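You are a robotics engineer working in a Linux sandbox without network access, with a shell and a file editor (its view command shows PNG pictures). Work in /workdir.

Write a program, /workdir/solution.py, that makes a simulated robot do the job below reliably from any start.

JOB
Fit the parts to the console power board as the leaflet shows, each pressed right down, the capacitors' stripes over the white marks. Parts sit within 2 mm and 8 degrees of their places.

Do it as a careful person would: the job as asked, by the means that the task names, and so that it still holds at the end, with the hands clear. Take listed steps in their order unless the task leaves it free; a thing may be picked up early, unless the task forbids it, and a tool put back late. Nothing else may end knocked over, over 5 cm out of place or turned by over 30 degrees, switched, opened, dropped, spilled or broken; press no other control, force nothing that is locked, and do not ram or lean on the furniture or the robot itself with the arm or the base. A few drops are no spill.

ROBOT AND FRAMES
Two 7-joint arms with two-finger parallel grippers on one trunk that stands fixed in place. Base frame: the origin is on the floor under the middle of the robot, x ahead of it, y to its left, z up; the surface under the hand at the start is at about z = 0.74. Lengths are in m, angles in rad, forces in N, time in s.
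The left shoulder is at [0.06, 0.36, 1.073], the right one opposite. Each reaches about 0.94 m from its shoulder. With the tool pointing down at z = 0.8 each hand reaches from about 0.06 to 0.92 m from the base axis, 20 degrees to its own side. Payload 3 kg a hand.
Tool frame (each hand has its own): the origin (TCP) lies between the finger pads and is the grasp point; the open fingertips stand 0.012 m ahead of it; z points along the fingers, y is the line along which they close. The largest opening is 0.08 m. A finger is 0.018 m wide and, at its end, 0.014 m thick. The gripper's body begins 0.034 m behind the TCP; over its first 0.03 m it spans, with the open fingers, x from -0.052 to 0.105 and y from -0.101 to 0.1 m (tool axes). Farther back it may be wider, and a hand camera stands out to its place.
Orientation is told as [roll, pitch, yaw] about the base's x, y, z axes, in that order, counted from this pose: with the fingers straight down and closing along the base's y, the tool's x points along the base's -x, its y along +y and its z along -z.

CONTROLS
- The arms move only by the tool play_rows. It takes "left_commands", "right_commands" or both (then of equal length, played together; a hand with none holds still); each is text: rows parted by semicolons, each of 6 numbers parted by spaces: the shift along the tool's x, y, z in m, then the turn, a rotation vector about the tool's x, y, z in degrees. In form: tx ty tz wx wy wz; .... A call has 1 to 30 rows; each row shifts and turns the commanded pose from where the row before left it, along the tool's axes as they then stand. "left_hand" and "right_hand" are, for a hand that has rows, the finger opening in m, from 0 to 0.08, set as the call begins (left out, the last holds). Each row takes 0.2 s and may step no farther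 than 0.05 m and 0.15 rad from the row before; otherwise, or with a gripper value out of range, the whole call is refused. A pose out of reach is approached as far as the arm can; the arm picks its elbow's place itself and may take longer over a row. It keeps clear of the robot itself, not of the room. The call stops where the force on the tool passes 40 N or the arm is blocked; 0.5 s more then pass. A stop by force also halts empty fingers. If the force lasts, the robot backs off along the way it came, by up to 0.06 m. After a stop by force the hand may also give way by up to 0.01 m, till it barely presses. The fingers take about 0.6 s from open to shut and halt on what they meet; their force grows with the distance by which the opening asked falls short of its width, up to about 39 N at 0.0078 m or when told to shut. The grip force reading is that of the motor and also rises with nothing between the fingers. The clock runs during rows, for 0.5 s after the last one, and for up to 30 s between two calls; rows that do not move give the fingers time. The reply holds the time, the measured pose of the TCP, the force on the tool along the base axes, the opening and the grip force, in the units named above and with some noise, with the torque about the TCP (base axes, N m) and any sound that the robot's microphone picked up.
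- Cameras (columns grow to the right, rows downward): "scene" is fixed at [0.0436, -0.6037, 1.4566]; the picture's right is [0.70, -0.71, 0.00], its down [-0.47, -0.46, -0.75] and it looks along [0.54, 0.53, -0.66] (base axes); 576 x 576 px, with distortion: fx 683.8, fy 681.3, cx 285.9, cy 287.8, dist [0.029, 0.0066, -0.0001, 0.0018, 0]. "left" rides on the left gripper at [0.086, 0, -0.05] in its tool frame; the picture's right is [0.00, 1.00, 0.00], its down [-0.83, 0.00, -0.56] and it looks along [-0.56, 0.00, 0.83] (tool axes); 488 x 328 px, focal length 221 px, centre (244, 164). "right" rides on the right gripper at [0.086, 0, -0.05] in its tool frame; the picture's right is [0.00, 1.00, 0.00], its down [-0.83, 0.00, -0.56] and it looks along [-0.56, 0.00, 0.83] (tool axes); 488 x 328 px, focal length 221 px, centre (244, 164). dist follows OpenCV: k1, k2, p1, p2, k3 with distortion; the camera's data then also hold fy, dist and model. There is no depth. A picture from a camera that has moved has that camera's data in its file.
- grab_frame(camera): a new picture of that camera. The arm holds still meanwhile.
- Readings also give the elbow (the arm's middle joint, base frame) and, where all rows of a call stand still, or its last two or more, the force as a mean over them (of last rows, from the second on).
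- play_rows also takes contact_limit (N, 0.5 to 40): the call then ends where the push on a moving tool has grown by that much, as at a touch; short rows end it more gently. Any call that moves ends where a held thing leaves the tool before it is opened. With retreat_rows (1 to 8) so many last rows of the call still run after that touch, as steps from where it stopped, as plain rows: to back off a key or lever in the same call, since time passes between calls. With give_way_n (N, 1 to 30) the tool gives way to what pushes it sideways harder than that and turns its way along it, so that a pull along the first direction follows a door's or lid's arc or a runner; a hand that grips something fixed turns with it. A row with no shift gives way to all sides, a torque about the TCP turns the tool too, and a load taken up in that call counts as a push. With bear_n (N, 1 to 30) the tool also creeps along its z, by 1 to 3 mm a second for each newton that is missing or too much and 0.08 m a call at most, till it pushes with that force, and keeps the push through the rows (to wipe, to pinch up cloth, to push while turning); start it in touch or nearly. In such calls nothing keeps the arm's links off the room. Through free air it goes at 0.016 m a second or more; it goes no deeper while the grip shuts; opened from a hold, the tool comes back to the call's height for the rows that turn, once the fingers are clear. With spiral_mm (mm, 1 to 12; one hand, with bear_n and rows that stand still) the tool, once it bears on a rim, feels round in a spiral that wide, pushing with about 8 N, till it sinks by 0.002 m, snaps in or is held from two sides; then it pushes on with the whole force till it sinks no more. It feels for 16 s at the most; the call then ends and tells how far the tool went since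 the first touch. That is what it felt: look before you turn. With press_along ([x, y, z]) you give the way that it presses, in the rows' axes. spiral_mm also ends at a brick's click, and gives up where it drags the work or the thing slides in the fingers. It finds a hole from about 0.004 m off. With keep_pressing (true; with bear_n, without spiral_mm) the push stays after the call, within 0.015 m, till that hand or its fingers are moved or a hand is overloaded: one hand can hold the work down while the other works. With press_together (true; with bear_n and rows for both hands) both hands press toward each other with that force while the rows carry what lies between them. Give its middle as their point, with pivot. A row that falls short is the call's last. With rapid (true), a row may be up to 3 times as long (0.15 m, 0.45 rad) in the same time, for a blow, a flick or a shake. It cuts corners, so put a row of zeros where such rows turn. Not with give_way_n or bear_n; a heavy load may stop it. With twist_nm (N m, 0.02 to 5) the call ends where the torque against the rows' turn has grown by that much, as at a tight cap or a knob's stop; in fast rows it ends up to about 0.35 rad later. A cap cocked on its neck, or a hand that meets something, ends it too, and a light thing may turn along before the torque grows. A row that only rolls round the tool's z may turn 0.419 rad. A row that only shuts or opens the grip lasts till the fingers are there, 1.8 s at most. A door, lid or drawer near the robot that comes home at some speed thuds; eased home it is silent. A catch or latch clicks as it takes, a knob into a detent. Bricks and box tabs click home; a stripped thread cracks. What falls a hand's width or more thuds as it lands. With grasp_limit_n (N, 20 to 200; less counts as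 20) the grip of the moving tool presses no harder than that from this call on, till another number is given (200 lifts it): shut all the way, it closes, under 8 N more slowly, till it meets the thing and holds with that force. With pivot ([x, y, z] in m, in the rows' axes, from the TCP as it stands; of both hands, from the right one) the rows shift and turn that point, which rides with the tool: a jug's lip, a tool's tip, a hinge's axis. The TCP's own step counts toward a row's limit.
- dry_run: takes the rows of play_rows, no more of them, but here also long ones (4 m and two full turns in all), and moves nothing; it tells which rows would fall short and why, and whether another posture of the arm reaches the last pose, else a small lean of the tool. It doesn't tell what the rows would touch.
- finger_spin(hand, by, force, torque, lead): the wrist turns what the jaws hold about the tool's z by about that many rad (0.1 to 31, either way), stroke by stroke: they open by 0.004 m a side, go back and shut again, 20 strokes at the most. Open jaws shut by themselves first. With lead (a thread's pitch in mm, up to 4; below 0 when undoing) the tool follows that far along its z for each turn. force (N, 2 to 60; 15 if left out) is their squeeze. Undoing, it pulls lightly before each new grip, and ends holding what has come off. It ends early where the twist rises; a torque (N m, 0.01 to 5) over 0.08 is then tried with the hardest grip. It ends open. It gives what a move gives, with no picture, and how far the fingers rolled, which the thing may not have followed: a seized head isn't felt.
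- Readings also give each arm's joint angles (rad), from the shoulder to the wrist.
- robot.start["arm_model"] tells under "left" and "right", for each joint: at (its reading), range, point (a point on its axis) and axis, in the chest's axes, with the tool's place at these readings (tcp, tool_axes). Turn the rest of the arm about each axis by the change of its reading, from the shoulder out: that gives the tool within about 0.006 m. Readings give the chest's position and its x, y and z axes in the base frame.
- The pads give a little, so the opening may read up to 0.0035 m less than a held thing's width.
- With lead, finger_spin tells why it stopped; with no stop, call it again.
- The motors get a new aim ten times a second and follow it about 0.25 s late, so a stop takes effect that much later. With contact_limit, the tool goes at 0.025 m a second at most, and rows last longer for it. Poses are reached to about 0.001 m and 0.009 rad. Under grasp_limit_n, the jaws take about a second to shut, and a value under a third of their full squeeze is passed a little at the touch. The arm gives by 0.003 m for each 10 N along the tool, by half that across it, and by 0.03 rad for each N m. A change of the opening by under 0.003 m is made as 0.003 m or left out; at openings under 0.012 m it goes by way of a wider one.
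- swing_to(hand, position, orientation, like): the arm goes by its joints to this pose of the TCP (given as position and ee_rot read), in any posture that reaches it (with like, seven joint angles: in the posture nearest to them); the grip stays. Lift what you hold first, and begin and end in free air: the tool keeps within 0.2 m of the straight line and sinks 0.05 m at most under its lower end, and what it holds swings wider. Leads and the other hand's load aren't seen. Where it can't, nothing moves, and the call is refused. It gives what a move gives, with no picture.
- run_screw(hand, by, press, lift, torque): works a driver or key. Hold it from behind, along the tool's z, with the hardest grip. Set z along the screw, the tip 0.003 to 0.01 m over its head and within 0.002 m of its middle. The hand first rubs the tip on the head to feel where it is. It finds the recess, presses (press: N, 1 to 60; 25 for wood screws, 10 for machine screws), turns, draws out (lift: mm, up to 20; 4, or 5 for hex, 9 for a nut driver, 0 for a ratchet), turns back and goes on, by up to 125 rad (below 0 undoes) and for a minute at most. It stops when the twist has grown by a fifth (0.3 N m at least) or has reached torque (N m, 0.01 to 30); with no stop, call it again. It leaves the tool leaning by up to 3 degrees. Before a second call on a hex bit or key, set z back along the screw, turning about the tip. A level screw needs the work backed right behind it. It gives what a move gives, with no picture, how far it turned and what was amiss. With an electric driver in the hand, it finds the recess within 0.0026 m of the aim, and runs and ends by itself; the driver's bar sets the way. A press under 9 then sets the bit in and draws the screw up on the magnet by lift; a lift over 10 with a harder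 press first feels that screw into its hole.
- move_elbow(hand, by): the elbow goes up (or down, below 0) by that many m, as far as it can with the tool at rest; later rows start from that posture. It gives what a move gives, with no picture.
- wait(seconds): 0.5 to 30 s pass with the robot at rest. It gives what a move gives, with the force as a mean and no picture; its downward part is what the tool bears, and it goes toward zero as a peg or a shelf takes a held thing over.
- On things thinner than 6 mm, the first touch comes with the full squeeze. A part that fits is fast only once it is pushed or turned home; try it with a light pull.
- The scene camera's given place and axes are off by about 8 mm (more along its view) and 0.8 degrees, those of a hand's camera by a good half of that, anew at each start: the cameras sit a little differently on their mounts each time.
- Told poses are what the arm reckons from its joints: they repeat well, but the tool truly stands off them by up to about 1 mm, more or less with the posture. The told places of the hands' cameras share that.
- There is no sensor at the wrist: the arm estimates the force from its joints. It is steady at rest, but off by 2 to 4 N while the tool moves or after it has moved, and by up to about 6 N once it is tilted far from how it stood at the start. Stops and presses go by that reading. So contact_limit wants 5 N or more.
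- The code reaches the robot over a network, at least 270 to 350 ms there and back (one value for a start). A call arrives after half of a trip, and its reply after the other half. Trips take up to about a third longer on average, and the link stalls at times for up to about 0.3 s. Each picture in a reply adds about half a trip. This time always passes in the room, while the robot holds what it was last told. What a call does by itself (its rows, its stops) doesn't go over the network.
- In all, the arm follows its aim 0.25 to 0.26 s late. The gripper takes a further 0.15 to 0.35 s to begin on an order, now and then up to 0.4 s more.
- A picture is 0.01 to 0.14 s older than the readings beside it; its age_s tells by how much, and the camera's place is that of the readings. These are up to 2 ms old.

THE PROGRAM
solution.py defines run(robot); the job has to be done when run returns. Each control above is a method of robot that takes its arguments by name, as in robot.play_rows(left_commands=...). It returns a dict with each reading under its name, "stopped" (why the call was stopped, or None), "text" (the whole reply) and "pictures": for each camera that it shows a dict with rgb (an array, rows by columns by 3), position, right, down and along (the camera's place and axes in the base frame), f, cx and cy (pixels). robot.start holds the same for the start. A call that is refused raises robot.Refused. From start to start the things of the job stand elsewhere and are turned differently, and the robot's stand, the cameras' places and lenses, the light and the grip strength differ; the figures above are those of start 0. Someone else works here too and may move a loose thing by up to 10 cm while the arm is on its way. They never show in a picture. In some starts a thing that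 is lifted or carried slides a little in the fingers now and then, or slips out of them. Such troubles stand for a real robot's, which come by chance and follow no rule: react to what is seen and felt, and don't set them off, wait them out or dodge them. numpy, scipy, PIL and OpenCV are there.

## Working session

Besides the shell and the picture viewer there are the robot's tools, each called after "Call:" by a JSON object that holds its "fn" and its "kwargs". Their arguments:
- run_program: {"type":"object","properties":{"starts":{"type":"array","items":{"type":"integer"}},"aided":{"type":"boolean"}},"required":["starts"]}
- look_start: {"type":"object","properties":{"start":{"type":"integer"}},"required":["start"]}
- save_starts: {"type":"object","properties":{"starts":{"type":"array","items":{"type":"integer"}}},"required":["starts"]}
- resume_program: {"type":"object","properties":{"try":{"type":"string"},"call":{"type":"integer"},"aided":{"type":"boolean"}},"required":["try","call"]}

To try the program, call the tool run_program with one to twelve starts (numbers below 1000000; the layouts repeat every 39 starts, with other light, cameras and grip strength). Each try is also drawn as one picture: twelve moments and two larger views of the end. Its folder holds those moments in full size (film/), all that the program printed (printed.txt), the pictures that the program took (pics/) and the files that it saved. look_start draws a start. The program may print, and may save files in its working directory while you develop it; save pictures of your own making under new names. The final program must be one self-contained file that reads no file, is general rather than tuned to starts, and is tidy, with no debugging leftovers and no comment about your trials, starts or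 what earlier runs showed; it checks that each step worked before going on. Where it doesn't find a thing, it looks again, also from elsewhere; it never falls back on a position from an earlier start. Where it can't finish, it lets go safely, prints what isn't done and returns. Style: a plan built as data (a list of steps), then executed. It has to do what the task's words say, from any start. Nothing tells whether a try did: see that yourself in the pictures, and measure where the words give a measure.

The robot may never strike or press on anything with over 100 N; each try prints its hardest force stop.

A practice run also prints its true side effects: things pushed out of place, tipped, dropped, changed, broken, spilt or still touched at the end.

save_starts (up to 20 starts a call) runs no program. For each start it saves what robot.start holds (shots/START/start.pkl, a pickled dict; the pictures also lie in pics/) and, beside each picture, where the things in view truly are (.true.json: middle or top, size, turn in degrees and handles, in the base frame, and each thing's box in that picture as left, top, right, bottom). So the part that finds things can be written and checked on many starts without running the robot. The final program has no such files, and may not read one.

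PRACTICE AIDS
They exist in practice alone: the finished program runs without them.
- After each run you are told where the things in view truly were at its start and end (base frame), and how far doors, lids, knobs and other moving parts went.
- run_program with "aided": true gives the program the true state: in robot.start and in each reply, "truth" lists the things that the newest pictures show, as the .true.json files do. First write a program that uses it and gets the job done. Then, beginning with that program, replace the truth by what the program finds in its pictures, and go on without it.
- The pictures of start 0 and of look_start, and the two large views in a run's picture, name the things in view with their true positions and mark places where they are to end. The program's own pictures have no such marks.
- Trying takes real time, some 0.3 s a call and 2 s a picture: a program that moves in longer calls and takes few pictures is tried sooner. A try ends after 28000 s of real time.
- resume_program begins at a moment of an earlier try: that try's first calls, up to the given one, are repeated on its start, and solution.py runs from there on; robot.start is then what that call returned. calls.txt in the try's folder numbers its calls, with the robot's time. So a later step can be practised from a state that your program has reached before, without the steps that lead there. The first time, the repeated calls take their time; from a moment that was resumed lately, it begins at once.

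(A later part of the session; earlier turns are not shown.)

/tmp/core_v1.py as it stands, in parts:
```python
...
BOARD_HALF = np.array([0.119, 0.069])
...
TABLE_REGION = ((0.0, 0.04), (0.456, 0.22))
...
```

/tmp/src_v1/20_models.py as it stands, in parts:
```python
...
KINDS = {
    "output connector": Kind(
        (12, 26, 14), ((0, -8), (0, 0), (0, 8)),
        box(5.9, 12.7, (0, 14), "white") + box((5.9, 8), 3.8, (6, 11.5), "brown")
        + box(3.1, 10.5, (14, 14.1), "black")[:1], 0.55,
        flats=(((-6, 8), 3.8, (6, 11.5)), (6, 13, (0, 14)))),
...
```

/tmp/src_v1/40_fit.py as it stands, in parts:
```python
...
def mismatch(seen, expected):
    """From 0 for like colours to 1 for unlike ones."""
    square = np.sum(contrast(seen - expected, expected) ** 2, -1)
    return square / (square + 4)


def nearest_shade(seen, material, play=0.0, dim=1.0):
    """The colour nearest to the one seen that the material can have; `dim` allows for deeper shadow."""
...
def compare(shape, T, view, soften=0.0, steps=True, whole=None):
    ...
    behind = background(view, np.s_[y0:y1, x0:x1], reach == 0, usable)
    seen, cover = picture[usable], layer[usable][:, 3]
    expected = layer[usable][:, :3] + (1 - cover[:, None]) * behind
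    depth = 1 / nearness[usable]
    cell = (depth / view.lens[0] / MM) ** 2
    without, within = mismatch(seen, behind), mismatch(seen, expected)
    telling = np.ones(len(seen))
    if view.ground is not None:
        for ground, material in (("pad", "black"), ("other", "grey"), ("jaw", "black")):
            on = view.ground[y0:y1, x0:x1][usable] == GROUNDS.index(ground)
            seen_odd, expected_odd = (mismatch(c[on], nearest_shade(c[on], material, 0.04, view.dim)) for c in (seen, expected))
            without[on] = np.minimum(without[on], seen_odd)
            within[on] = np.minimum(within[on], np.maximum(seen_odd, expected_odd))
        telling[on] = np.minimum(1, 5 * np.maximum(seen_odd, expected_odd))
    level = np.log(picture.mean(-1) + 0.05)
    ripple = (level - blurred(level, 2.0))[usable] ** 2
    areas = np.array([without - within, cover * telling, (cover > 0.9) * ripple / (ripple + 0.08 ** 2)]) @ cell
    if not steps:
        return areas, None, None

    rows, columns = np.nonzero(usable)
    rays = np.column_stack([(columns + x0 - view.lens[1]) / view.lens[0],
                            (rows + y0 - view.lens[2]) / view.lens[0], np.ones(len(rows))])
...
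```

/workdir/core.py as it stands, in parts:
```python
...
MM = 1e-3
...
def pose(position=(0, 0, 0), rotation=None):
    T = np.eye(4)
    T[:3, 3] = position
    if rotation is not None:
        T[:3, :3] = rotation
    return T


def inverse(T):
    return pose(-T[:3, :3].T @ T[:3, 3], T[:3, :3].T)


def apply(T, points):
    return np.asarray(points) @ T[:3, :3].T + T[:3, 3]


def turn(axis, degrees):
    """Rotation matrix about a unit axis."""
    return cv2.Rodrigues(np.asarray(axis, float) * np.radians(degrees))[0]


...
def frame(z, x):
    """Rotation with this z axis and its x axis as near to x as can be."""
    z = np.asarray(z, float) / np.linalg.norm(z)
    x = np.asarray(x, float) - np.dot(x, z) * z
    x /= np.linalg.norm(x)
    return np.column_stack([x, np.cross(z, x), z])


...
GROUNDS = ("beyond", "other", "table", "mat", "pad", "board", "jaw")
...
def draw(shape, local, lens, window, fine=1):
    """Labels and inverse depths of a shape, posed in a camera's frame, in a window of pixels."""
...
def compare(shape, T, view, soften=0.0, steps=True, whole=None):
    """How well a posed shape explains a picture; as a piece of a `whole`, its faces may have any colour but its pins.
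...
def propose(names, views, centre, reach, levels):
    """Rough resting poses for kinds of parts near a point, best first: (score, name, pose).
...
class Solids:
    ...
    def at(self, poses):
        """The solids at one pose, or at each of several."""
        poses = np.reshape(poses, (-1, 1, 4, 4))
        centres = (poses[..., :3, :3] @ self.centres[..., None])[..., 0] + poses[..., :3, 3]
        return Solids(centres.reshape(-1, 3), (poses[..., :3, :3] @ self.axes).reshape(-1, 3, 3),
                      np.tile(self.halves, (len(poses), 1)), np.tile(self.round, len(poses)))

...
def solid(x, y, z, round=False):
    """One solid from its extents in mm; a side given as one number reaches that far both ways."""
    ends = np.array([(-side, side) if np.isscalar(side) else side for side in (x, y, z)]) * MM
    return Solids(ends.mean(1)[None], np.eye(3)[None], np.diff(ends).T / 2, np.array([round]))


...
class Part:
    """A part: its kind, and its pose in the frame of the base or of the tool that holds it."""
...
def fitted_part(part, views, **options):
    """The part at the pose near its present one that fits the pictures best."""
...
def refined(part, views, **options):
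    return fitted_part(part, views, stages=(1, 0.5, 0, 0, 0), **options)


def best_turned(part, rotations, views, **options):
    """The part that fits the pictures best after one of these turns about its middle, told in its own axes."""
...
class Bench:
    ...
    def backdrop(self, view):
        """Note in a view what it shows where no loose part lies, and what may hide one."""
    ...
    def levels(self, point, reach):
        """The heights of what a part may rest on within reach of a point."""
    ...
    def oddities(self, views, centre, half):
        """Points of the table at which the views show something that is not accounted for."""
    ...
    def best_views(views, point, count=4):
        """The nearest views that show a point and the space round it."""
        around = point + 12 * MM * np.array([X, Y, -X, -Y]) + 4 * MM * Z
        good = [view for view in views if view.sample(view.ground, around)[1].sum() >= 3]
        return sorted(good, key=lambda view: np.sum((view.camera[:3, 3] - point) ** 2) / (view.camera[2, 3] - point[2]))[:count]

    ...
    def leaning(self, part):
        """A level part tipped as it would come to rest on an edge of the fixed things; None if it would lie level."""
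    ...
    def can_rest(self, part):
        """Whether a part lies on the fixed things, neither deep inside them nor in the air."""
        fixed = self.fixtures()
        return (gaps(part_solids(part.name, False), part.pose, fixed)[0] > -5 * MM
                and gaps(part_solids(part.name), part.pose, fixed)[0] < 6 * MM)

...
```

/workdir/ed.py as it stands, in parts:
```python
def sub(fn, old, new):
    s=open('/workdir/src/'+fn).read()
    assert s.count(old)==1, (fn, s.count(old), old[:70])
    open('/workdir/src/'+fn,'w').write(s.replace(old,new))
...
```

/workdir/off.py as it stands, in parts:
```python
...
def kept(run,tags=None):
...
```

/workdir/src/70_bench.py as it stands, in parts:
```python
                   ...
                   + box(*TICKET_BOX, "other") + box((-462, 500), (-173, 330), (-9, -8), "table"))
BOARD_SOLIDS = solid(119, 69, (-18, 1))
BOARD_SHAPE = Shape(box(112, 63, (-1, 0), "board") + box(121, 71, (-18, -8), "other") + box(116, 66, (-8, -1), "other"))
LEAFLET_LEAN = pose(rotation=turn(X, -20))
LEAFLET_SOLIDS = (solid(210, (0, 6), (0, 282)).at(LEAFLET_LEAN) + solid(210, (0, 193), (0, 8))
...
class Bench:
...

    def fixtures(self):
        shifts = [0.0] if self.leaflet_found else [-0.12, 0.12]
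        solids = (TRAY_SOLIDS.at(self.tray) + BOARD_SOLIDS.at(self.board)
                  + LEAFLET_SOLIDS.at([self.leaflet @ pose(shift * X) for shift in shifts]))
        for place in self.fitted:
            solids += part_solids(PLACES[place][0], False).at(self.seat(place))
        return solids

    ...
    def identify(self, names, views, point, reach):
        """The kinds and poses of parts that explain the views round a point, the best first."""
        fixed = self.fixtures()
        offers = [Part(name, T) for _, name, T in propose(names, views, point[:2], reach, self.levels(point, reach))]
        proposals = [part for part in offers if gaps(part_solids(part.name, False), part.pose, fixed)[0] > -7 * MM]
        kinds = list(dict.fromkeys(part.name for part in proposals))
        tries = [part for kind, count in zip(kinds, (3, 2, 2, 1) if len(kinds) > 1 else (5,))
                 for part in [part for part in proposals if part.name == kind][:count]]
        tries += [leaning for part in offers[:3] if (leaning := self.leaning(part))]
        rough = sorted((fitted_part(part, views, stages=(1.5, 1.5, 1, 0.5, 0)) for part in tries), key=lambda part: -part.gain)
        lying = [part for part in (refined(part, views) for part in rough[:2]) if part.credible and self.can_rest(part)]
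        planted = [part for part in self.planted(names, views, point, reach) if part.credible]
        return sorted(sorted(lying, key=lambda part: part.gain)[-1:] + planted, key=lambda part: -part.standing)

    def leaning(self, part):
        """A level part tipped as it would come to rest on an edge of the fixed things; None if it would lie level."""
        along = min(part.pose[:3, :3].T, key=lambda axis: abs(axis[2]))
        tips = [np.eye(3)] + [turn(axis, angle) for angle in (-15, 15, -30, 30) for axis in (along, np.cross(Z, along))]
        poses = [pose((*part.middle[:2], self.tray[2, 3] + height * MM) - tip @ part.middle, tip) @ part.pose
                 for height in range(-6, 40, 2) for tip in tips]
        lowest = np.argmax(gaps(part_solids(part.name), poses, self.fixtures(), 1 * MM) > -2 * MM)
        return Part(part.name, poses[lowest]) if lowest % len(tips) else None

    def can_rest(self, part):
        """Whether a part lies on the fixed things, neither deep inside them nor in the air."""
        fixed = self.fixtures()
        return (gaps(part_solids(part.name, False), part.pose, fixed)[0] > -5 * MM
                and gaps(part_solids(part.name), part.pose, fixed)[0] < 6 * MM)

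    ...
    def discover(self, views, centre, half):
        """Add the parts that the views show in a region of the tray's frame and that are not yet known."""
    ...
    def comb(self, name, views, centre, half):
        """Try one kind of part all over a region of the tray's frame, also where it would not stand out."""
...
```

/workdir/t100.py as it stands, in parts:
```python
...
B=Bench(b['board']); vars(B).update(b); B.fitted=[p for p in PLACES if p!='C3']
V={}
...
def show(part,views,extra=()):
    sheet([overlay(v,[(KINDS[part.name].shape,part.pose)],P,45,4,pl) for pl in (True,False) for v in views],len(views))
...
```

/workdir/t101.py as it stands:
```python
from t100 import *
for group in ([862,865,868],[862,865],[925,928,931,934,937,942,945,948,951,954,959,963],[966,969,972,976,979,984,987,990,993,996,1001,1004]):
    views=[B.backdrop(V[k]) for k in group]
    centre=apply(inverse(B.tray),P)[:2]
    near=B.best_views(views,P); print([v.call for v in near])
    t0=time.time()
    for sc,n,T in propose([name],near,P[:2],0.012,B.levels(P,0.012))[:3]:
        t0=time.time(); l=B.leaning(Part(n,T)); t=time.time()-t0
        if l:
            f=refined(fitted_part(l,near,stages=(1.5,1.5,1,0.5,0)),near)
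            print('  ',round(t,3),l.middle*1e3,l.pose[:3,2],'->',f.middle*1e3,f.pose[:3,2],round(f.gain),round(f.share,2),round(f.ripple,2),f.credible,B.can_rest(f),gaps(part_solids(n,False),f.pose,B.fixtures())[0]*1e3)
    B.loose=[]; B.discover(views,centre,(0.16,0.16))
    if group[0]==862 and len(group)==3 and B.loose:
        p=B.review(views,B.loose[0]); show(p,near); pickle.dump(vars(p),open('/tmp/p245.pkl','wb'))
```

View /workdir/v/a.png

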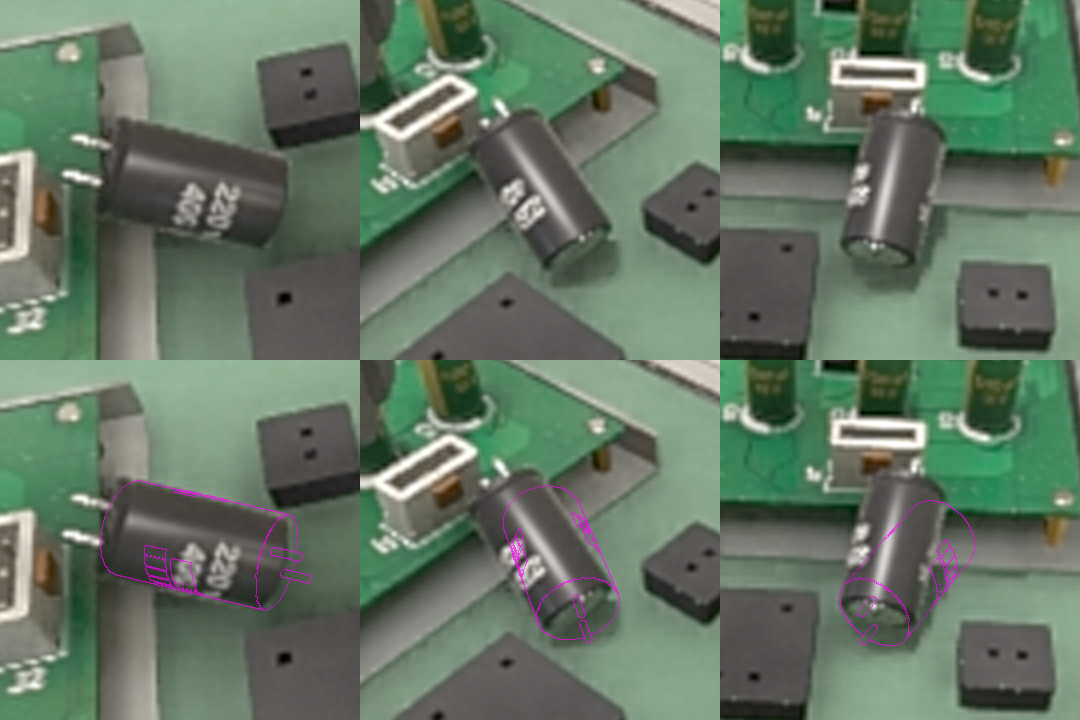

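```bash
cd /workdir && export OMP_NUM_THREADS=1 OPENBLAS_NUM_THREADS=1 && grep -n "^MATERIALS" -A28 src/20_models.py; grep -n "^def can" -A24 src/20_models.py; cat > t102.py <<'E'
from t100 import *
T=pose((0,0,0),frame(np.array([-0.16,-0.84,-0.52]),X)); T[:3,3]=np.array([573.5,-123,766.7])*MM-T[:3,:3]@KINDS[name].middle
views=[B.backdrop(V[k]) for k in (862,865,868)]
p=best_turned(Part(name,T),[turn(Z,a) for a in range(0,360,15)],views)
print(p.middle*1e3,p.pose[:3,2],p.gain,p.share,p.ripple,p.credible)
for v in views:
    print(compare(KINDS[name].shape,p.pose,v)[0])
    lab=draw(KINDS[name].shape,inverse(v.camera)@p.pose,v.lens,(0,0,488,328))[0]
    for i,m in enumerate(KINDS[name].shape.materials,1):
        if (lab==i).sum()>20: print('   ',m,(lab==i).sum(),np.percentile(v.colours[lab==i].mean(-1),[10,30,50,70,90]), v.colours[lab==i].mean(0))
    print('   pad',np.median(v.colours[v.ground==GROUNDS.index('pad')],0), [ (g,int(((lab>0)&(v.ground==i)).sum())) for i,g in enumerate(GROUNDS)])
show(p,views)
E
python3 t102.py
```

```text
5:MATERIALS = {
6-    "mat": ((0.78, 1.00, 0.75), 0.55, 1.2),
7-    "table": ((1.10, 1.10, 1.08), 0.6, 1.2),
8-    "black": ((0.50, 0.48, 0.49), 0.3, 1.4),
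9-    "white": ((1.65, 1.60, 1.45), 0.5, 1.15),
10-    "metal": ((1.35, 1.33, 1.28), 0.4, 1.5),
11-    "pin": ((1.40, 1.35, 1.18), 0.55, 1.5),
12-    "mirror": ((1.10, 1.20, 1.05), 0.5, 1.6),
13-    "yellow": ((1.50, 1.22, 0.25), 0.5, 1.25),
14-    "gold": ((1.25, 1.10, 0.50), 0.5, 1.25),
15-    "red": ((1.35, 0.38, 0.35), 0.5, 1.25),
16-    "copper": ((1.05, 0.45, 0.15), 0.45, 1.3),
17-    "brown": ((1.15, 0.80, 0.50), 0.5, 1.2),
18-    "blue": ((0.35, 0.70, 1.25), 0.45, 1.25),
19-    "green": ((0.36, 0.80, 0.42), 0.45, 1.25),
20-    "stripe": ((1.30, 1.30, 1.20), 0.5, 1.25),
21-    "white print": ((0.90, 0.88, 0.85), 0.5, 1.3),
22-    "gold print": ((0.75, 0.92, 0.45), 0.5, 1.25),
23-    "grey": ((1.00, 0.99, 0.94), 0.1, 2.2),
24-    "finger": ((1.30, 1.30, 1.30), 0.35, 1.5),
25-}
26-PIN_LENGTH = 7.0
27-
28-
29-def prism(axis, outline, low, high, material, top=None, smooth=False):
30-    """Faces of a convex prism; the outline runs anticlockwise in the two axes after `axis`.
31-
32-    A face is (corners, material, group); the faces of a group are taken to shade alike."""
33-    outline = np.asarray(outline, float)
66:def can(radius, height, sleeve, stripe, text, second_line):
67-    band = sleeve_print(radius, -90, 32, 0.135 * height, height, stripe)
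68-    fold = [(np.vstack([corners[[3, 2]], corners[[2, 3]] * (0.7, 0.7, 1)]) + 0.2 * Z, stripe, None) for corners, _, _ in band]
69-    lines = [face for middle in (0, 180) for spread, low in ((49, 0.58), (second_line, 0.41))
70-             for face in sleeve_print(radius, middle, spread, low * height, (low + 0.13) * height, text)]
71-    return (prism(2, ring(radius, 24), 0, height, sleeve, smooth=True)
72-            + prism(2, ring(0.8 * radius, 12), height, height + 0.1, "mirror")[:1] + band + fold + lines)
73-
74-
75-class Shape:
76-    """Faces made ready for drawing."""
77-
78-    def __init__(self, faces):
79-        self.corners = np.vstack([corners for corners, _, _ in faces]) * MM
80-        ends = np.cumsum([len(corners) for corners, _, _ in faces])
81-        self.spans = list(zip(np.r_[0, ends[:-1]], ends))
82-        normals = np.array([np.cross(c[1] - c[0], c[2] - c[1]) for c, _, _ in faces], float)
83-        self.normals = normals / np.linalg.norm(normals, axis=1, keepdims=True)
84-        self.anchors = self.corners[[first for first, _ in self.spans]]
85-        keys = [(material, group or tuple(np.round(normal, 1) + 0))
86-                for (_, material, group), normal in zip(faces, self.normals)]
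87-        groups = list(dict.fromkeys(keys))
88-        self.labels = np.array([groups.index(key) + 1 for key in keys])
89-        self.materials = [material for material, _ in groups]
90-
[ 573.65 -122.88  766.51] [-0.17 -0.85 -0.49] 70.5542997564563 0.08176119575188195 0.5451092411049988 False
[ 11.06 882.76 465.47]
    black 34 [0.17 0.23 0.29 0.35 0.56] [0.32 0.38 0.29]
    black 661 [0.34 0.38 0.43 0.55 0.99] [0.58 0.57 0.52]
    mirror 72 [0.24 0.39 0.46 0.49 0.6 ] [0.45 0.53 0.41]
    white print 36 [0.5  0.72 1.03 1.24 1.58] [1.08 1.05 0.97]
   pad [0.43 0.41 0.38] [('beyond', 0), ('other', 614), ('table', 0), ('mat', 210), ('pad', 0), ('board', 18), ('jaw', 0)]
[158.83 837.1  436.33]
    black 1049 [0.24 0.29 0.32 0.42 0.62] [0.41 0.41 0.36]
    white print 143 [0.4  0.57 0.76 1.05 1.29] [0.85 0.83 0.75]
    pin 50 [0.64 0.81 0.94 1.39 1.87] [1.14 1.18 1.03]
   pad [0.47 0.45 0.41] [('beyond', 0), ('other', 535), ('table', 0), ('mat', 701), ('pad', 7), ('board', 19), ('jaw', 0)]
[ 41.77 868.93 509.37]
    black 733 [0.29 0.36 0.4  0.57 1.  ] [0.55 0.55 0.49]
    mirror 53 [0.32 0.38 0.42 0.45 0.49] [0.39 0.49 0.36]
    white print 71 [0.45 0.71 0.95 1.24 1.53] [1.04 1.01 0.93]
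   pad [0.47 0.45 0.42] [('beyond', 0), ('other', 610), ('table', 0), ('mat', 257), ('pad', 0), ('board', 41), ('jaw', 0)]
```

View /workdir/v/a.png

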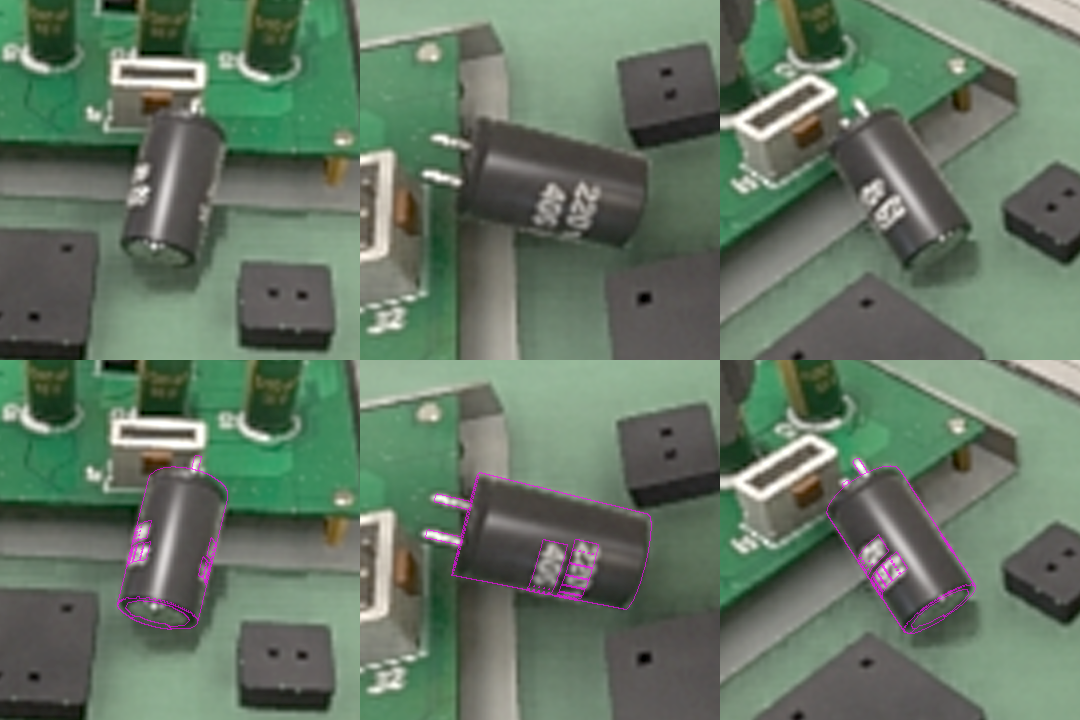

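```bash
cd /workdir && export OMP_NUM_THREADS=1 OPENBLAS_NUM_THREADS=1 && cat > /tmp/e.py <<'E'
from ed import *
sub('70_bench.py','''BOARD_SOLIDS = solid(119, 69, (-18, 1))
''','''BOARD_SOLIDS = solid(119, 69, (-18, 1))
BOARD_STEPS = solid(119, 69, (-18, -7)) + solid(113, 64, (-18, 1))      # closer to its outline, for what leans on it
''')
sub('70_bench.py','''    def fixtures(self):''','''    def fixtures(self, board=BOARD_SOLIDS):''')
sub('70_bench.py','''TRAY_SOLIDS.at(self.tray) + BOARD_SOLIDS.at(self.board)''','''TRAY_SOLIDS.at(self.tray) + board.at(self.board)''')
sub('70_bench.py','''poses, self.fixtures(), 1 * MM) > -2 * MM)''','''poses, self.fixtures(BOARD_STEPS), 1 * MM) > -2 * MM)''')
sub('70_bench.py','''neither deep inside them nor in the air."""
        fixed = self.fixtures()''','''neither deep inside them nor in the air."""
        fixed = self.fixtures(BOARD_STEPS)''')
sub('40_fit.py','''        for ground, material in (("pad", "black"), ("other", "grey"), ("jaw", "black")):
            on = view.ground[y0:y1, x0:x1][usable] == GROUNDS.index(ground)
            seen_odd, expected_odd = (mismatch(c[on], nearest_shade(c[on], material, 0.04, view.dim)) for c in (seen, expected))
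            without[on] = np.minimum(without[on], seen_odd)
            within[on] = np.minimum(within[on], np.maximum(seen_odd, expected_odd))
        telling[on] = np.minimum(1, 5 * np.maximum(seen_odd, expected_odd))
''','''        for ground, material, least in (("pad", "black", 1.0), ("other", "grey", 0.4), ("jaw", "black", 0.0)):
            on = view.ground[y0:y1, x0:x1][usable] == GROUNDS.index(ground)
            seen_odd, expected_odd = (mismatch(c[on], nearest_shade(c[on], material, 0.04, view.dim)) for c in (seen, expected))
            without[on] = np.minimum(without[on], seen_odd)
            within[on] = np.minimum(within[on], np.maximum(seen_odd, expected_odd))
            telling[on] = np.clip(5 * np.maximum(seen_odd, expected_odd), least, 1)
''')
E
./e.sh && python3 t101.py; cat t96.py; for r in runs/04[4-8]_*; do echo -n "$(basename $r):$(grep -c 'search round' $r/trace.txt)/$(grep -c 'search table' $r/trace.txt) "; done
```

```text
[865, 868, 862]
   0.007 [ 578.1  -118.73  768.95] [0.43 0.75 0.5 ] -> [ 573.17 -122.63  767.36] [0.23 0.91 0.33] 38 0.07 0.86 False True -7.037584709297977
   0.006 [ 574.9  -124.27  764.95] [-0.48 -0.84 -0.26] -> [ 573.73 -122.84  766.62] [-0.17 -0.85 -0.49] 70 0.13 0.85 True True -5.429687339822339
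   0.005 [ 560.93 -125.44  768.95] [-0.67 -0.74 -0.  ] -> [ 567.58 -123.2   769.97] [-0.71 -0.69 -0.11] 5 0.01 0.83 False True -6.583182405749232
[865, 862]
   0.005 [ 560.93 -125.44  768.95] [-0.67 -0.74 -0.  ] -> [ 565.31 -126.83  765.8 ] [-0.7  -0.69 -0.18] 16 0.03 0.67 False False -6.213311643212938
   0.005 [ 578.1  -118.73  768.95] [0.43 0.75 0.5 ] -> [ 572.59 -121.02  769.53] [0.08 0.83 0.55] 44 0.08 0.82 False True -3.278539203723994
   0.006 [ 572.86 -122.38  764.95] [-0.65 -0.72 -0.26] -> [ 570.3  -125.24  768.87] [-0.5  -0.87 -0.03] 39 0.07 0.8 False True -5.300581822933304
[954, 963, 959, 925]
   0.005 [ 572.51 -123.04  766.95] [-0.3  -0.92 -0.26] -> [ 573.38 -123.19  766.75] [-0.17 -0.85 -0.49] 271 0.34 0.55 True True -5.149675237659216
   0.005 [ 574.49 -124.46  766.95] [0.3  0.92 0.26] -> [ 573.45 -122.14  767.35] [0.15 0.89 0.42] 192 0.24 0.56 True True -6.128524716383812
   0.005 [ 574.67 -123.18  766.95] [-0.1  -0.96 -0.26] -> [ 573.42 -123.22  766.78] [-0.17 -0.85 -0.5 ] 273 0.34 0.55 True True -5.0871020811491485
  spot [ 568.99 -130.    756.95] 4 large capacitor [ 573.45 -123.23  766.77] 274 0.34 False
[1004, 996, 966, 987]
   0.006 [ 573.32 -124.22  764.95] [-0.48 -0.84 -0.26] -> [ 573.48 -122.83  766.48] [-0.15 -0.83 -0.53] 183 0.25 0.63 True True -5.0530625045588105
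   0.006 [ 573.4  -124.27  764.95] [-0.48 -0.84 -0.26] -> [ 573.66 -122.92  766.97] [-0.14 -0.83 -0.53] 222 0.3 0.63 True True -4.5782780928489535
   0.005 [ 573.48 -124.32  764.95] [-0.48 -0.84 -0.26] -> [ 573.57 -122.84  766.83] [-0.14 -0.83 -0.53] 201 0.27 0.63 True True -4.723078127511909
  spot [ 572.99 -130.    756.95] 4 large capacitor [ 573.61 -122.96  766.82] 227 0.31 False
import sys
if sys.argv[1]=='old':
    import importlib.util
    spec=importlib.util.spec_from_file_location('core','/tmp/core_046.py'); m=importlib.util.module_from_spec(spec); sys.modules['core']=m; spec.loader.exec_module(m)
from off import *
import glob,os
core.trace=lambda *a:None
cv2.setNumThreads(1)
for run in sys.argv[2:]:
    W=Worker(Replay(run)); t0=time.process_time()
    W.get_bearings()
    L=W.rig.robot.log; T={}
    for n,a,r in L[:W.rig.robot.i+1]:
        for t in r.get('truth',[]):
            if t['name'] in KINDS: T[t['name'],tuple(np.round(t['centre'],2))]=np.array(t['centre'])
    miss=[(k[0],c.round(3).tolist()) for k,c in T.items() if not any(p.name==k[0] and np.linalg.norm(p.middle-c)<0.012 for p in W.bench.loose)]
    false=[(p.name,p.middle.round(3).tolist(),round(p.share,2)) for p in W.bench.loose if not any(p.name==k[0] and np.linalg.norm(p.middle-c)<0.012 for k,c in T.items())]
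    print(sys.argv[1],run,len(T),'cpu',round(time.process_time()-t0),'miss',miss,'false',false,flush=True)
044_start212:0/0 045_start134:0/0 046_start220:3/0 046_start221:0/1 046_start222:1/0 046_start223:12/1 046_start224:0/0 046_start225:1/0 046_start226:1/0 046_start227:0/1 046_start228:0/0 046_start229:11/1 046_start230:0/0 046_start231:0/0 047_start229:0/0 048_start232:0/0 048_start233:0/0 048_start234:0/0 048_start235:0/0 048_start236:0/0 048_start237:1/0 048_start238:0/0 048_start239:1/0 048_start240:2/0 048_start241:1/0 048_start242:4/1 048_start262:0/0 
```

```bash
cd /workdir && export OMP_NUM_THREADS=1 OPENBLAS_NUM_THREADS=1 && cat > t103.py <<'E'
from t100 import *
for group in ([862,865,868],[862,865],[865,868],[862,868]):
    views=[B.backdrop(V[k]) for k in group]
    centre=apply(inverse(B.tray),P)[:2]
    for spot in B.oddities(views,centre,np.array((0.03,0.03))):
      near=B.best_views(views,spot); print([v.call for v in near],spot*1e3)
      for sc,n,T in propose([name],near,spot[:2],0.012,B.levels(spot,0.012))[:8]:
        l=B.leaning(Part(n,T))
        if l:
            r=fitted_part(l,near,stages=(1.5,1.5,1,0.5,0)); f=refined(r,near)
            print('  ',round(sc,1),l.middle*1e3,l.pose[:3,2],round(r.gain),'->',f.middle*1e3,f.pose[:3,2],round(f.gain),round(f.share,2),round(f.ripple,2),f.credible,B.can_rest(f))
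E
python3 t103.py
```

```text
[865, 868, 862] [ 568.99 -130.    756.95]
   7.8 [ 576.59 -118.23  768.95] [0.43 0.75 0.5 ] 32 -> [ 573.07 -122.59  767.29] [0.23 0.91 0.34] 40 0.07 0.86 False True
   7.1 [ 574.89 -123.77  766.95] [-0.48 -0.84 -0.26] 65 -> [ 573.77 -122.53  766.4 ] [-0.15 -0.85 -0.51] 70 0.13 0.85 True True
   7.1 [ 575.51 -122.54  766.95] [-0.3  -0.92 -0.26] 67 -> [ 573.54 -122.72  766.54] [-0.17 -0.85 -0.49] 71 0.13 0.85 True True
   6.4 [ 576.39 -120.77  768.95] [-0.43 -0.75 -0.5 ] 44 -> [ 572.9  -123.07  767.01] [-0.27 -0.92 -0.28] 49 0.09 0.86 False True
   6.4 [ 573.31 -123.72  766.95] [-0.48 -0.84 -0.26] 39 -> [ 573.3  -122.59  767.13] [-0.19 -0.86 -0.48] 51 0.09 0.86 False True
   6.3 [ 574.1  -124.07  766.95] [-0.3  -0.92 -0.26] 48 -> [ 573.28 -122.38  766.76] [-0.2  -0.85 -0.49] 50 0.09 0.86 False True
[865, 862] [ 570.99 -130.    756.95]
   9.7 [ 577.09 -118.23  768.95] [0.43 0.75 0.5 ] 36 -> [ 572.78 -121.21  769.31] [0.09 0.84 0.53] 44 0.08 0.82 False True
   9.1 [ 570.1  -124.07  766.95] [-0.3  -0.92 -0.26] 44 -> [ 572.64 -123.05  767.16] [-0.26 -0.87 -0.42] 49 0.09 0.8 False True
   8.8 [ 573.89 -123.77  766.95] [-0.48 -0.84 -0.26] 59 -> [ 573.43 -123.07  766.55] [-0.19 -0.86 -0.47] 82 0.14 0.79 True True
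   8.8 [ 576.89 -120.77  768.95] [-0.43 -0.75 -0.5 ] 38 -> [ 572.63 -123.18  768.09] [-0.16 -0.86 -0.49] 66 0.11 0.8 True True
   8.1 [ 577.09 -119.73  768.95] [0.43 0.75 0.5 ] 38 -> [ 573.24 -121.12  767.66] [0.14 0.87 0.47] 47 0.08 0.81 False True
   8.1 [ 565.01 -118.09  768.95] [ 0.05 -0.25 -0.97] -17 -> [ 570.15 -114.29  768.28] [ 0.31  0.09 -0.95] -14 -0.03 0.97 False False
   7.8 [ 573.81 -123.72  766.95] [-0.48 -0.84 -0.26] 41 -> [ 571.18 -124.36  768.49] [-0.39 -0.89 -0.23] 42 0.07 0.8 False True
   7.3 [ 565.08 -118.05  768.95] [ 0.22 -0.13 -0.97] -7 -> [ 571.   -117.14  770.15] [ 0.4  -0.   -0.92] -5 -0.01 0.96 False True
[865, 868] [ 568.99 -130.    756.95]
   11.5 [ 571.98 -126.82  764.95] [-0.48 -0.84 -0.26] 74 -> [ 573.28 -122.63  765.73] [-0.2  -0.86 -0.47] 71 0.12 0.81 True True
   11.3 [ 574.89 -123.77  766.95] [-0.48 -0.84 -0.26] 93 -> [ 573.64 -122.64  766.55] [-0.17 -0.85 -0.51] 102 0.17 0.82 True True
   10.1 [ 575.51 -122.54  766.95] [-0.3  -0.92 -0.26] 94 -> [ 573.54 -122.44  766.38] [-0.17 -0.84 -0.52] 102 0.18 0.82 True True
   10.1 [ 576.59 -118.23  768.95] [0.43 0.75 0.5 ] 47 -> [ 573.89 -122.34  766.73] [0.27 0.91 0.32] 64 0.11 0.82 True True
   9.4 [ 573.31 -123.72  766.95] [-0.48 -0.84 -0.26] 73 -> [ 573.72 -122.26  766.67] [-0.2  -0.86 -0.47] 77 0.13 0.83 True True
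   9.2 [ 572.98 -123.95  766.95] [0.3  0.92 0.26] 74 -> [ 573.68 -122.63  766.28] [0.26 0.9  0.34] 77 0.13 0.82 True True
   9.1 [ 574.89 -123.77  764.95] [-0.48 -0.84 -0.26] 63 -> [ 573.96 -122.54  766.  ] [-0.34 -0.92 -0.19] 68 0.12 0.82 True True
[868, 862] [ 578.99 -132.    756.95]
   5.0 [ 577.59 -117.23  770.95] [0.43 0.75 0.5 ] 13 -> [ 572.98 -120.08  768.08] [0.25 0.96 0.11] 13 0.03 1.01 False True
   4.7 [ 577.39 -124.27  764.95] [-0.48 -0.84 -0.26] 34 -> [ 574.24 -120.46  764.5 ] [-0.22 -0.92 -0.32] 30 0.06 0.96 False True
   4.4 [ 576.98 -116.96  770.95] [0.27 0.82 0.5 ] 12 -> [ 573.81 -120.32  766.8 ] [0.2  0.91 0.35] 19 0.04 0.98 False True
   4.2 [ 570.33 -119.82  768.95] [0.09 0.86 0.5 ] 4 -> [ 571.73 -118.49  769.14] [0.08 0.93 0.36] 4 0.01 1.0 False True
   4.0 [ 568.83 -123.18  766.95] [ 0.1  -0.96 -0.26] 30 -> [ 573.6  -121.65  765.84] [-0.18 -0.87 -0.47] 37 0.07 0.97 False True
   3.8 [ 573.6  -124.58  766.95] [-0.3  -0.92 -0.26] 20 -> [ 573.04 -122.27  766.39] [-0.2  -0.88 -0.43] 20 0.04 0.96 False True
```

```bash
cd /workdir && export OMP_NUM_THREADS=1 OPENBLAS_NUM_THREADS=1 && cat > /tmp/e.py <<'E'
from ed import *
sub('70_bench.py','''        tries = [part for kind, count in zip(kinds, (3, 2, 2, 1) if len(kinds) > 1 else (5,))
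                 for part in [part for part in proposals if part.name == kind][:count]]
        tries += [leaning for part in offers[:3] if (leaning := self.leaning(part))]
        rough = sorted((fitted_part(part, views, stages=(1.5, 1.5, 1, 0.5, 0)) for part in tries), key=lambda part: -part.gain)
        lying = [part for part in (refined(part, views) for part in rough[:2]) if part.credible and self.can_rest(part)]
''','''        level = [part for kind, count in zip(kinds, (3, 2, 2, 1) if len(kinds) > 1 else (5,))
                 for part in [part for part in proposals if part.name == kind][:count]]
        lying = []
        for tries, count in ((level, 2), (filter(None, map(self.leaning, offers[:4])), 1)):
            rough = sorted((fitted_part(part, views, stages=(1.5, 1.5, 1, 0.5, 0)) for part in tries), key=lambda part: -part.gain)
            lying += [part for part in (refined(part, views) for part in rough[:count]) if part.credible and self.can_rest(part)]
''')
E
./e.sh && python3 t101.py | grep -v '^   '; cat > t104.py <<'E'
# regression on kept later searches: t104.py old|new RUNS
import sys
if sys.argv[1]=='old':
    import importlib.util
    spec=importlib.util.spec_from_file_location('core','/tmp/core_v1.py'); m=importlib.util.module_from_spec(spec); sys.modules['core']=m; spec.loader.exec_module(m)
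from off import *
core.trace=lambda *a:None
cv2.setNumThreads(1)
for run in sys.argv[2:]:
    for tag,call,V,th in kept(run,['search','survey'])[:3]:
        B=th['bench']; name=th['name']; T={}
        for v in V:
            for t in v.truth or []:
                if t['name'] in KINDS: T[t['name'],tuple(np.round(t['centre'],2))]=np.array(t['centre'])
        t0=time.process_time(); B.loose=[]
        if tag=='search':
            c=apply(inverse(B.tray),th['point'])[:2]; B.discover(V,c,(0.16,0.16)); reg=(c,(0.085,0.085))
        else:
            B.discover(V,*TABLE_REGION); reg=(apply(inverse(B.tray),B.board[:3,3])[:2],BOARD_HALF+15*MM)
        n=len(B.loose); B.comb(name,V,*reg)
        good=[p for p in B.loose if any(p.name==k[0] and np.linalg.norm(p.middle-c)<0.012 for k,c in T.items())]
        print(sys.argv[1],run,tag,call,name,'cpu',round(time.process_time()-t0),'true',len(good),'false',[(p.name,(apply(inverse(B.tray),p.middle)*1e3).round().tolist(),round(p.gain),round(p.share,2),'comb' if i>=n else '') for i,p in enumerate(B.loose) if p not in good],flush=True)
E
R="046_start220 046_start221 046_start222 046_start223 046_start225 046_start226 046_start227 046_start229 048_start237 048_start239 048_start240 048_start241 048_start242"
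(timeout 560 python3 t104.py old $R > /tmp/r_old.txt 2>&1 &) ; timeout 560 python3 t104.py new $R > /tmp/r_new.txt 2>&1; sleep 3; paste -d'\n' /tmp/r_old.txt /tmp/r_new.txt | cut -c1-330
```

```text
[865, 868, 862]
  spot [ 568.99 -130.    756.95] 3 large capacitor [ 573.54 -122.72  766.54] 71 0.13 False
  review large capacitor [ 573.58 -122.72  766.52] [-0.23  0.84 -0.5 ] 72 0.13 False 40
[865, 862]
  spot [ 570.99 -130.    756.95] 2 large capacitor [ 573.43 -123.07  766.55] 82 0.14 False
[954, 963, 959, 925]
  spot [ 568.99 -130.    756.95] 4 large capacitor [ 573.45 -123.23  766.77] 274 0.34 False
[1004, 996, 966, 987]
  spot [ 572.99 -130.    756.95] 4 large capacitor [ 573.61 -122.96  766.82] 227 0.31 False
old 046_start220 search 148 output connector cpu 10 true 3 false []
new 046_start220 search 148 output connector cpu 11 true 3 false []
old 046_start220 search 201 output connector cpu 11 true 3 false [('film capacitor', [300.0, -150.0, 4.0], 137, np.float64(0.36), ''), ('mains connector', [311.0, -2.0, 11.0], 169, np.float64(0.3), '')]
new 046_start220 search 201 output connector cpu 12 true 3 false [('film capacitor', [300.0, -150.0, 4.0], 137, np.float64(0.36), ''), ('mains connector', [311.0, -2.0, 11.0], 169, np.float64(0.3), '')]
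old 046_start220 search 412 bridge rectifier cpu 7 true 3 false []
new 046_start220 search 412 bridge rectifier cpu 8 true 3 false []
old 046_start221 survey 591 small capacitor cpu 25 true 4 false [('small capacitor', [86.0, 60.0, 24.0], 70, np.float64(0.16), 'comb')]
new 046_start221 survey 591 small capacitor cpu 30 true 4 false [('small capacitor', [85.0, 61.0, 23.0], 73, np.float64(0.17), 'comb')]
old 046_start222 search 257 film capacitor cpu 10 true 5 false []
new 046_start222 search 257 film capacitor cpu 12 true 5 false []
old 046_start223 survey 504 small capacitor cpu 26 true 3 false [('large capacitor', [-232.0, 161.0, 4.0], 85, np.float64(0.14), ''), ('small capacitor', [87.0, 18.0, 26.0], 80, np.float64(0.18), 'comb')]
new 046_start223 survey 504 small capacitor cpu 29 true 3 false [('large capacitor', [-232.0, 162.0, 3.0], 87, np.float64(0.17), ''), ('small capacitor', [87.0, 18.0, 26.0], 80, np.float64(0.18), 'comb')]
old 046_start223 search 523 small capacitor cpu 8 true 1 false [('small capacitor', [50.0, 68.0, 26.0], 107, np.float64(0.31), 'comb')]
new 046_start223 search 523 small capacitor cpu 10 true 1 false [('small capacitor', [50.0, 69.0, 26.0], 105, np.float64(0.3), 'comb')]
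old 046_start223 search 558 small capacitor cpu 9 true 1 false [('small capacitor', [80.0, 8.0, 24.0], 124, np.float64(0.28), 'comb')]
new 046_start223 search 558 small capacitor cpu 10 true 1 false [('small capacitor', [80.0, 9.0, 24.0], 125, np.float64(0.28), 'comb')]
old 046_start225 search 672 large capacitor cpu 12 true 1 false []
new 046_start225 search 672 large capacitor cpu 16 true 1 false []
old 046_start226 search 518 small capacitor cpu 10 true 4 false [('small capacitor', [-30.0, 9.0, 26.0], 91, np.float64(0.2), 'comb')]
new 046_start226 search 518 small capacitor cpu 13 true 4 false [('small capacitor', [-30.0, 9.0, 26.0], 90, np.float64(0.2), 'comb')]
old 046_start227 survey 284 bridge rectifier cpu 32 true 9 false []
new 046_start227 survey 284 bridge rectifier cpu 36 true 9 false []
old 046_start229 search 436 small capacitor cpu 15 true 4 false [('small capacitor', [-67.0, 14.0, 25.0], 53, np.float64(0.12), 'comb')]
new 046_start229 search 436 small capacitor cpu 18 true 4 false [('small capacitor', [-67.0, 14.0, 25.0], 52, np.float64(0.11), 'comb')]
old 046_start229 search 765 small capacitor cpu 8 true 1 false []
new 046_start229 search 765 small capacitor cpu 12 true 1 false []
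old 046_start229 survey 808 small capacitor cpu 22 true 3 false [('small capacitor', [-94.0, 58.0, 25.0], 78, np.float64(0.18), 'comb')]
new 046_start229 survey 808 small capacitor cpu 25 true 3 false [('small capacitor', [-94.0, 58.0, 25.0], 80, np.float64(0.18), 'comb')]
old 048_start237 search 491 small capacitor cpu 17 true 2 false []
new 048_start237 search 491 small capacitor cpu 21 true 2 false []
old 048_start239 search 148 mains connector cpu 11 true 4 false []
new 048_start239 search 148 mains connector cpu 12 true 4 false []
old 048_start240 search 169 mains connector cpu 9 true 3 false []
new 048_start240 search 169 mains connector cpu 9 true 3 false []
old 048_start240 search 504 small capacitor cpu 9 true 2 false [('small capacitor', [98.0, 72.0, 26.0], 127, np.float64(0.3), 'comb')]
new 048_start240 search 504 small capacitor cpu 13 true 2 false [('small capacitor', [99.0, 73.0, 26.0], 135, np.float64(0.31), 'comb')]
old 048_start241 search 716 large capacitor cpu 11 true 1 false []
new 048_start241 search 716 large capacitor cpu 14 true 1 false []
old 048_start242 search 178 mains connector cpu 0 true 0 false []
new 048_start242 search 178 mains connector cpu 0 true 0 false []
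old 048_start242 survey 216 mains connector cpu 34 true 12 false []
new 048_start242 survey 216 mains connector cpu 38 true 12 false []
old 048_start242 search 487 transformer cpu 11 true 3 false []
new 048_start242 search 487 transformer cpu 12 true 3 false []
```

```bash
cd /workdir && cat harness.py; cat rt.sh tr.sh; cat t87.py
```

```text
# ---- development harness
import pickle as _pickle, time as _time, traceback as _traceback
np.set_printoptions(precision=2, suppress=True, linewidth=200)
_state = {"calls": 0, "t": 0.0, "rgb": {}, "cards": {}}


def trace(*words):
    with open("trace.txt", "a") as f:
        print(f"[{_state['calls']} {_state['t']:.0f}s cpu{_time.process_time():.0f}]", *words, file=f)


def keep(tag, views, **things):
    import zlib
    slim = []
    for v in views:
        d = dict(vars(v))
        d["call"] = _state["rgb"][zlib.crc32(v.rgb[::7, ::7].tobytes())]
        d["rgb"] = None
        d["even"] = float(np.std(v.colours[..., 1] / (v.rgb[..., 1] + 1e-3), where=v.rgb[..., 1] > 20)) > 1e-4
        d["card"] = _state["cards"][v.hand]
        d["colours"] = None
        d["hidden"] = v.hidden.astype(np.float16)
        slim.append(d)
    for k, t in things.items():
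        if isinstance(t, Part):
            things[k] = dict(vars(t))
        if isinstance(t, Bench):
            things[k] = {**vars(t), "loose": [dict(vars(p)) for p in t.loose]}
    with open("keep.pkl", "ab") as f:
        _pickle.dump(zlib.compress(_pickle.dumps((tag, _state["calls"], slim, things))), f)


class _Proxy:
    def __init__(self, robot):
        self._robot, self.Refused, self._log = robot, robot.Refused, open("log.pkl", "wb")
        self.start = self._keep("start", {}, robot.start)

    def _keep(self, name, args, reply):
        slim = dict(reply)
        slim["pictures"] = {c: {**p, "rgb": cv2.imencode(".png", p["rgb"])[1]} for c, p in (reply.get("pictures") or {}).items()}
        if name == "grab_frame":
            import zlib
            _state["rgb"][zlib.crc32(reply["pictures"][args["camera"]]["rgb"][::7, ::7].tobytes())] = _state["calls"]
        _pickle.dump((name, args, slim), self._log)
        self._log.flush()
        _state["t"] = reply.get("time", _state["t"])
        if reply.get("stopped") or "heard" in reply.get("text", ""):
            trace("   reply:", str(reply.get("stopped"))[:110], [l for l in reply["text"].split("\n") if "heard" in l or "went" in l])
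        return {k: v for k, v in reply.items() if k != "truth"}

    def __getattr__(self, name):
        def call(**args):
            _state["calls"] += 1
            if _state["calls"] > 1050:
                raise RuntimeError("call budget")
            try:
                return self._keep(name, args, getattr(self._robot, name)(**args))
            except self.Refused as e:
                _pickle.dump((name, args, {"refused": str(e)}), self._log)
                raise
        return call


_run = run


def run(robot):
    cv2.setNumThreads(1)
    try:
        _run(_Proxy(robot))
    except Exception:
        trace(_traceback.format_exc())
        print(_traceback.format_exc()[-100:])
    trace("end")
#!/bin/sh
# troubles of runs
for d in runs/$1*; do echo "== $d $(tail -1 $d/trace.txt | cut -c1-30)"; grep -E "TROUBLE|GAVE|search|combed|\] push|inspect|Error|no view|board again|pressed again|clear away|\]   or .*True" $d/trace.txt | sed -E 's/np.float64//g; s/array//g; s/ [0-9]+s cpu[0-9]*//; s/([0-9])\.[0-9]{3,}/\1/g; s/  +/ /g' | cut -c1-${2:-100} | uniq -f1 | head -${3:-25}; done
#!/bin/sh
# tr.sh RUN [from] [count]
grep -v -E "spot|^  |^$" /workdir/runs/$1/trace.txt | sed -e 's/np.float64//g; s/array//g; s/ cpu[0-9]*//; s/  */ /g' | awk -v f=${2:-0} '{split(substr($1,2),a," "); if (a[1]+0>=f) print}' | head -${3:-40} | cut -c1-170
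import sys,glob,os
from off import *
for d in sorted(sum((glob.glob(f'runs/{p}*') for p in sys.argv[1:]),[])):
    run=os.path.basename(d); L=readlog(run)
    if len(L)<300: continue
    board=None; got={}
    for n,a,r in L:
        T=r.get('truth') or []
        b=[t for t in T if t['name']=='console power board']
        if not b: continue
        b=b[0]; B=pose(b['centre'],turn(Z,b['turn'] if 'turn' in b else b['yaw']))
        for t in T:
            if t['name'] in KINDS and t['centre'][2]<0.79:
                p=apply(inverse(B),np.array(t['centre']))*1e3
                for place,(k,uv) in PLACES.items():
                    if k==t['name'] and np.linalg.norm(p[:2]-uv)<8:
                        y=(t.get('turn',t.get('yaw'))-b.get('turn',b.get('yaw'))+180)%360-180
                        if KINDS[k].either_way: y=(y+90)%180-90
                        got[place]=(np.linalg.norm(p[:2]-uv),y,t['centre'][2]*1e3)
    print(run[4:],len(got),' '.join(f"{k}:{v[0]:.1f}/{v[1]:.0f}/{v[2]-700:.0f}" for k,v in got.items()))
```

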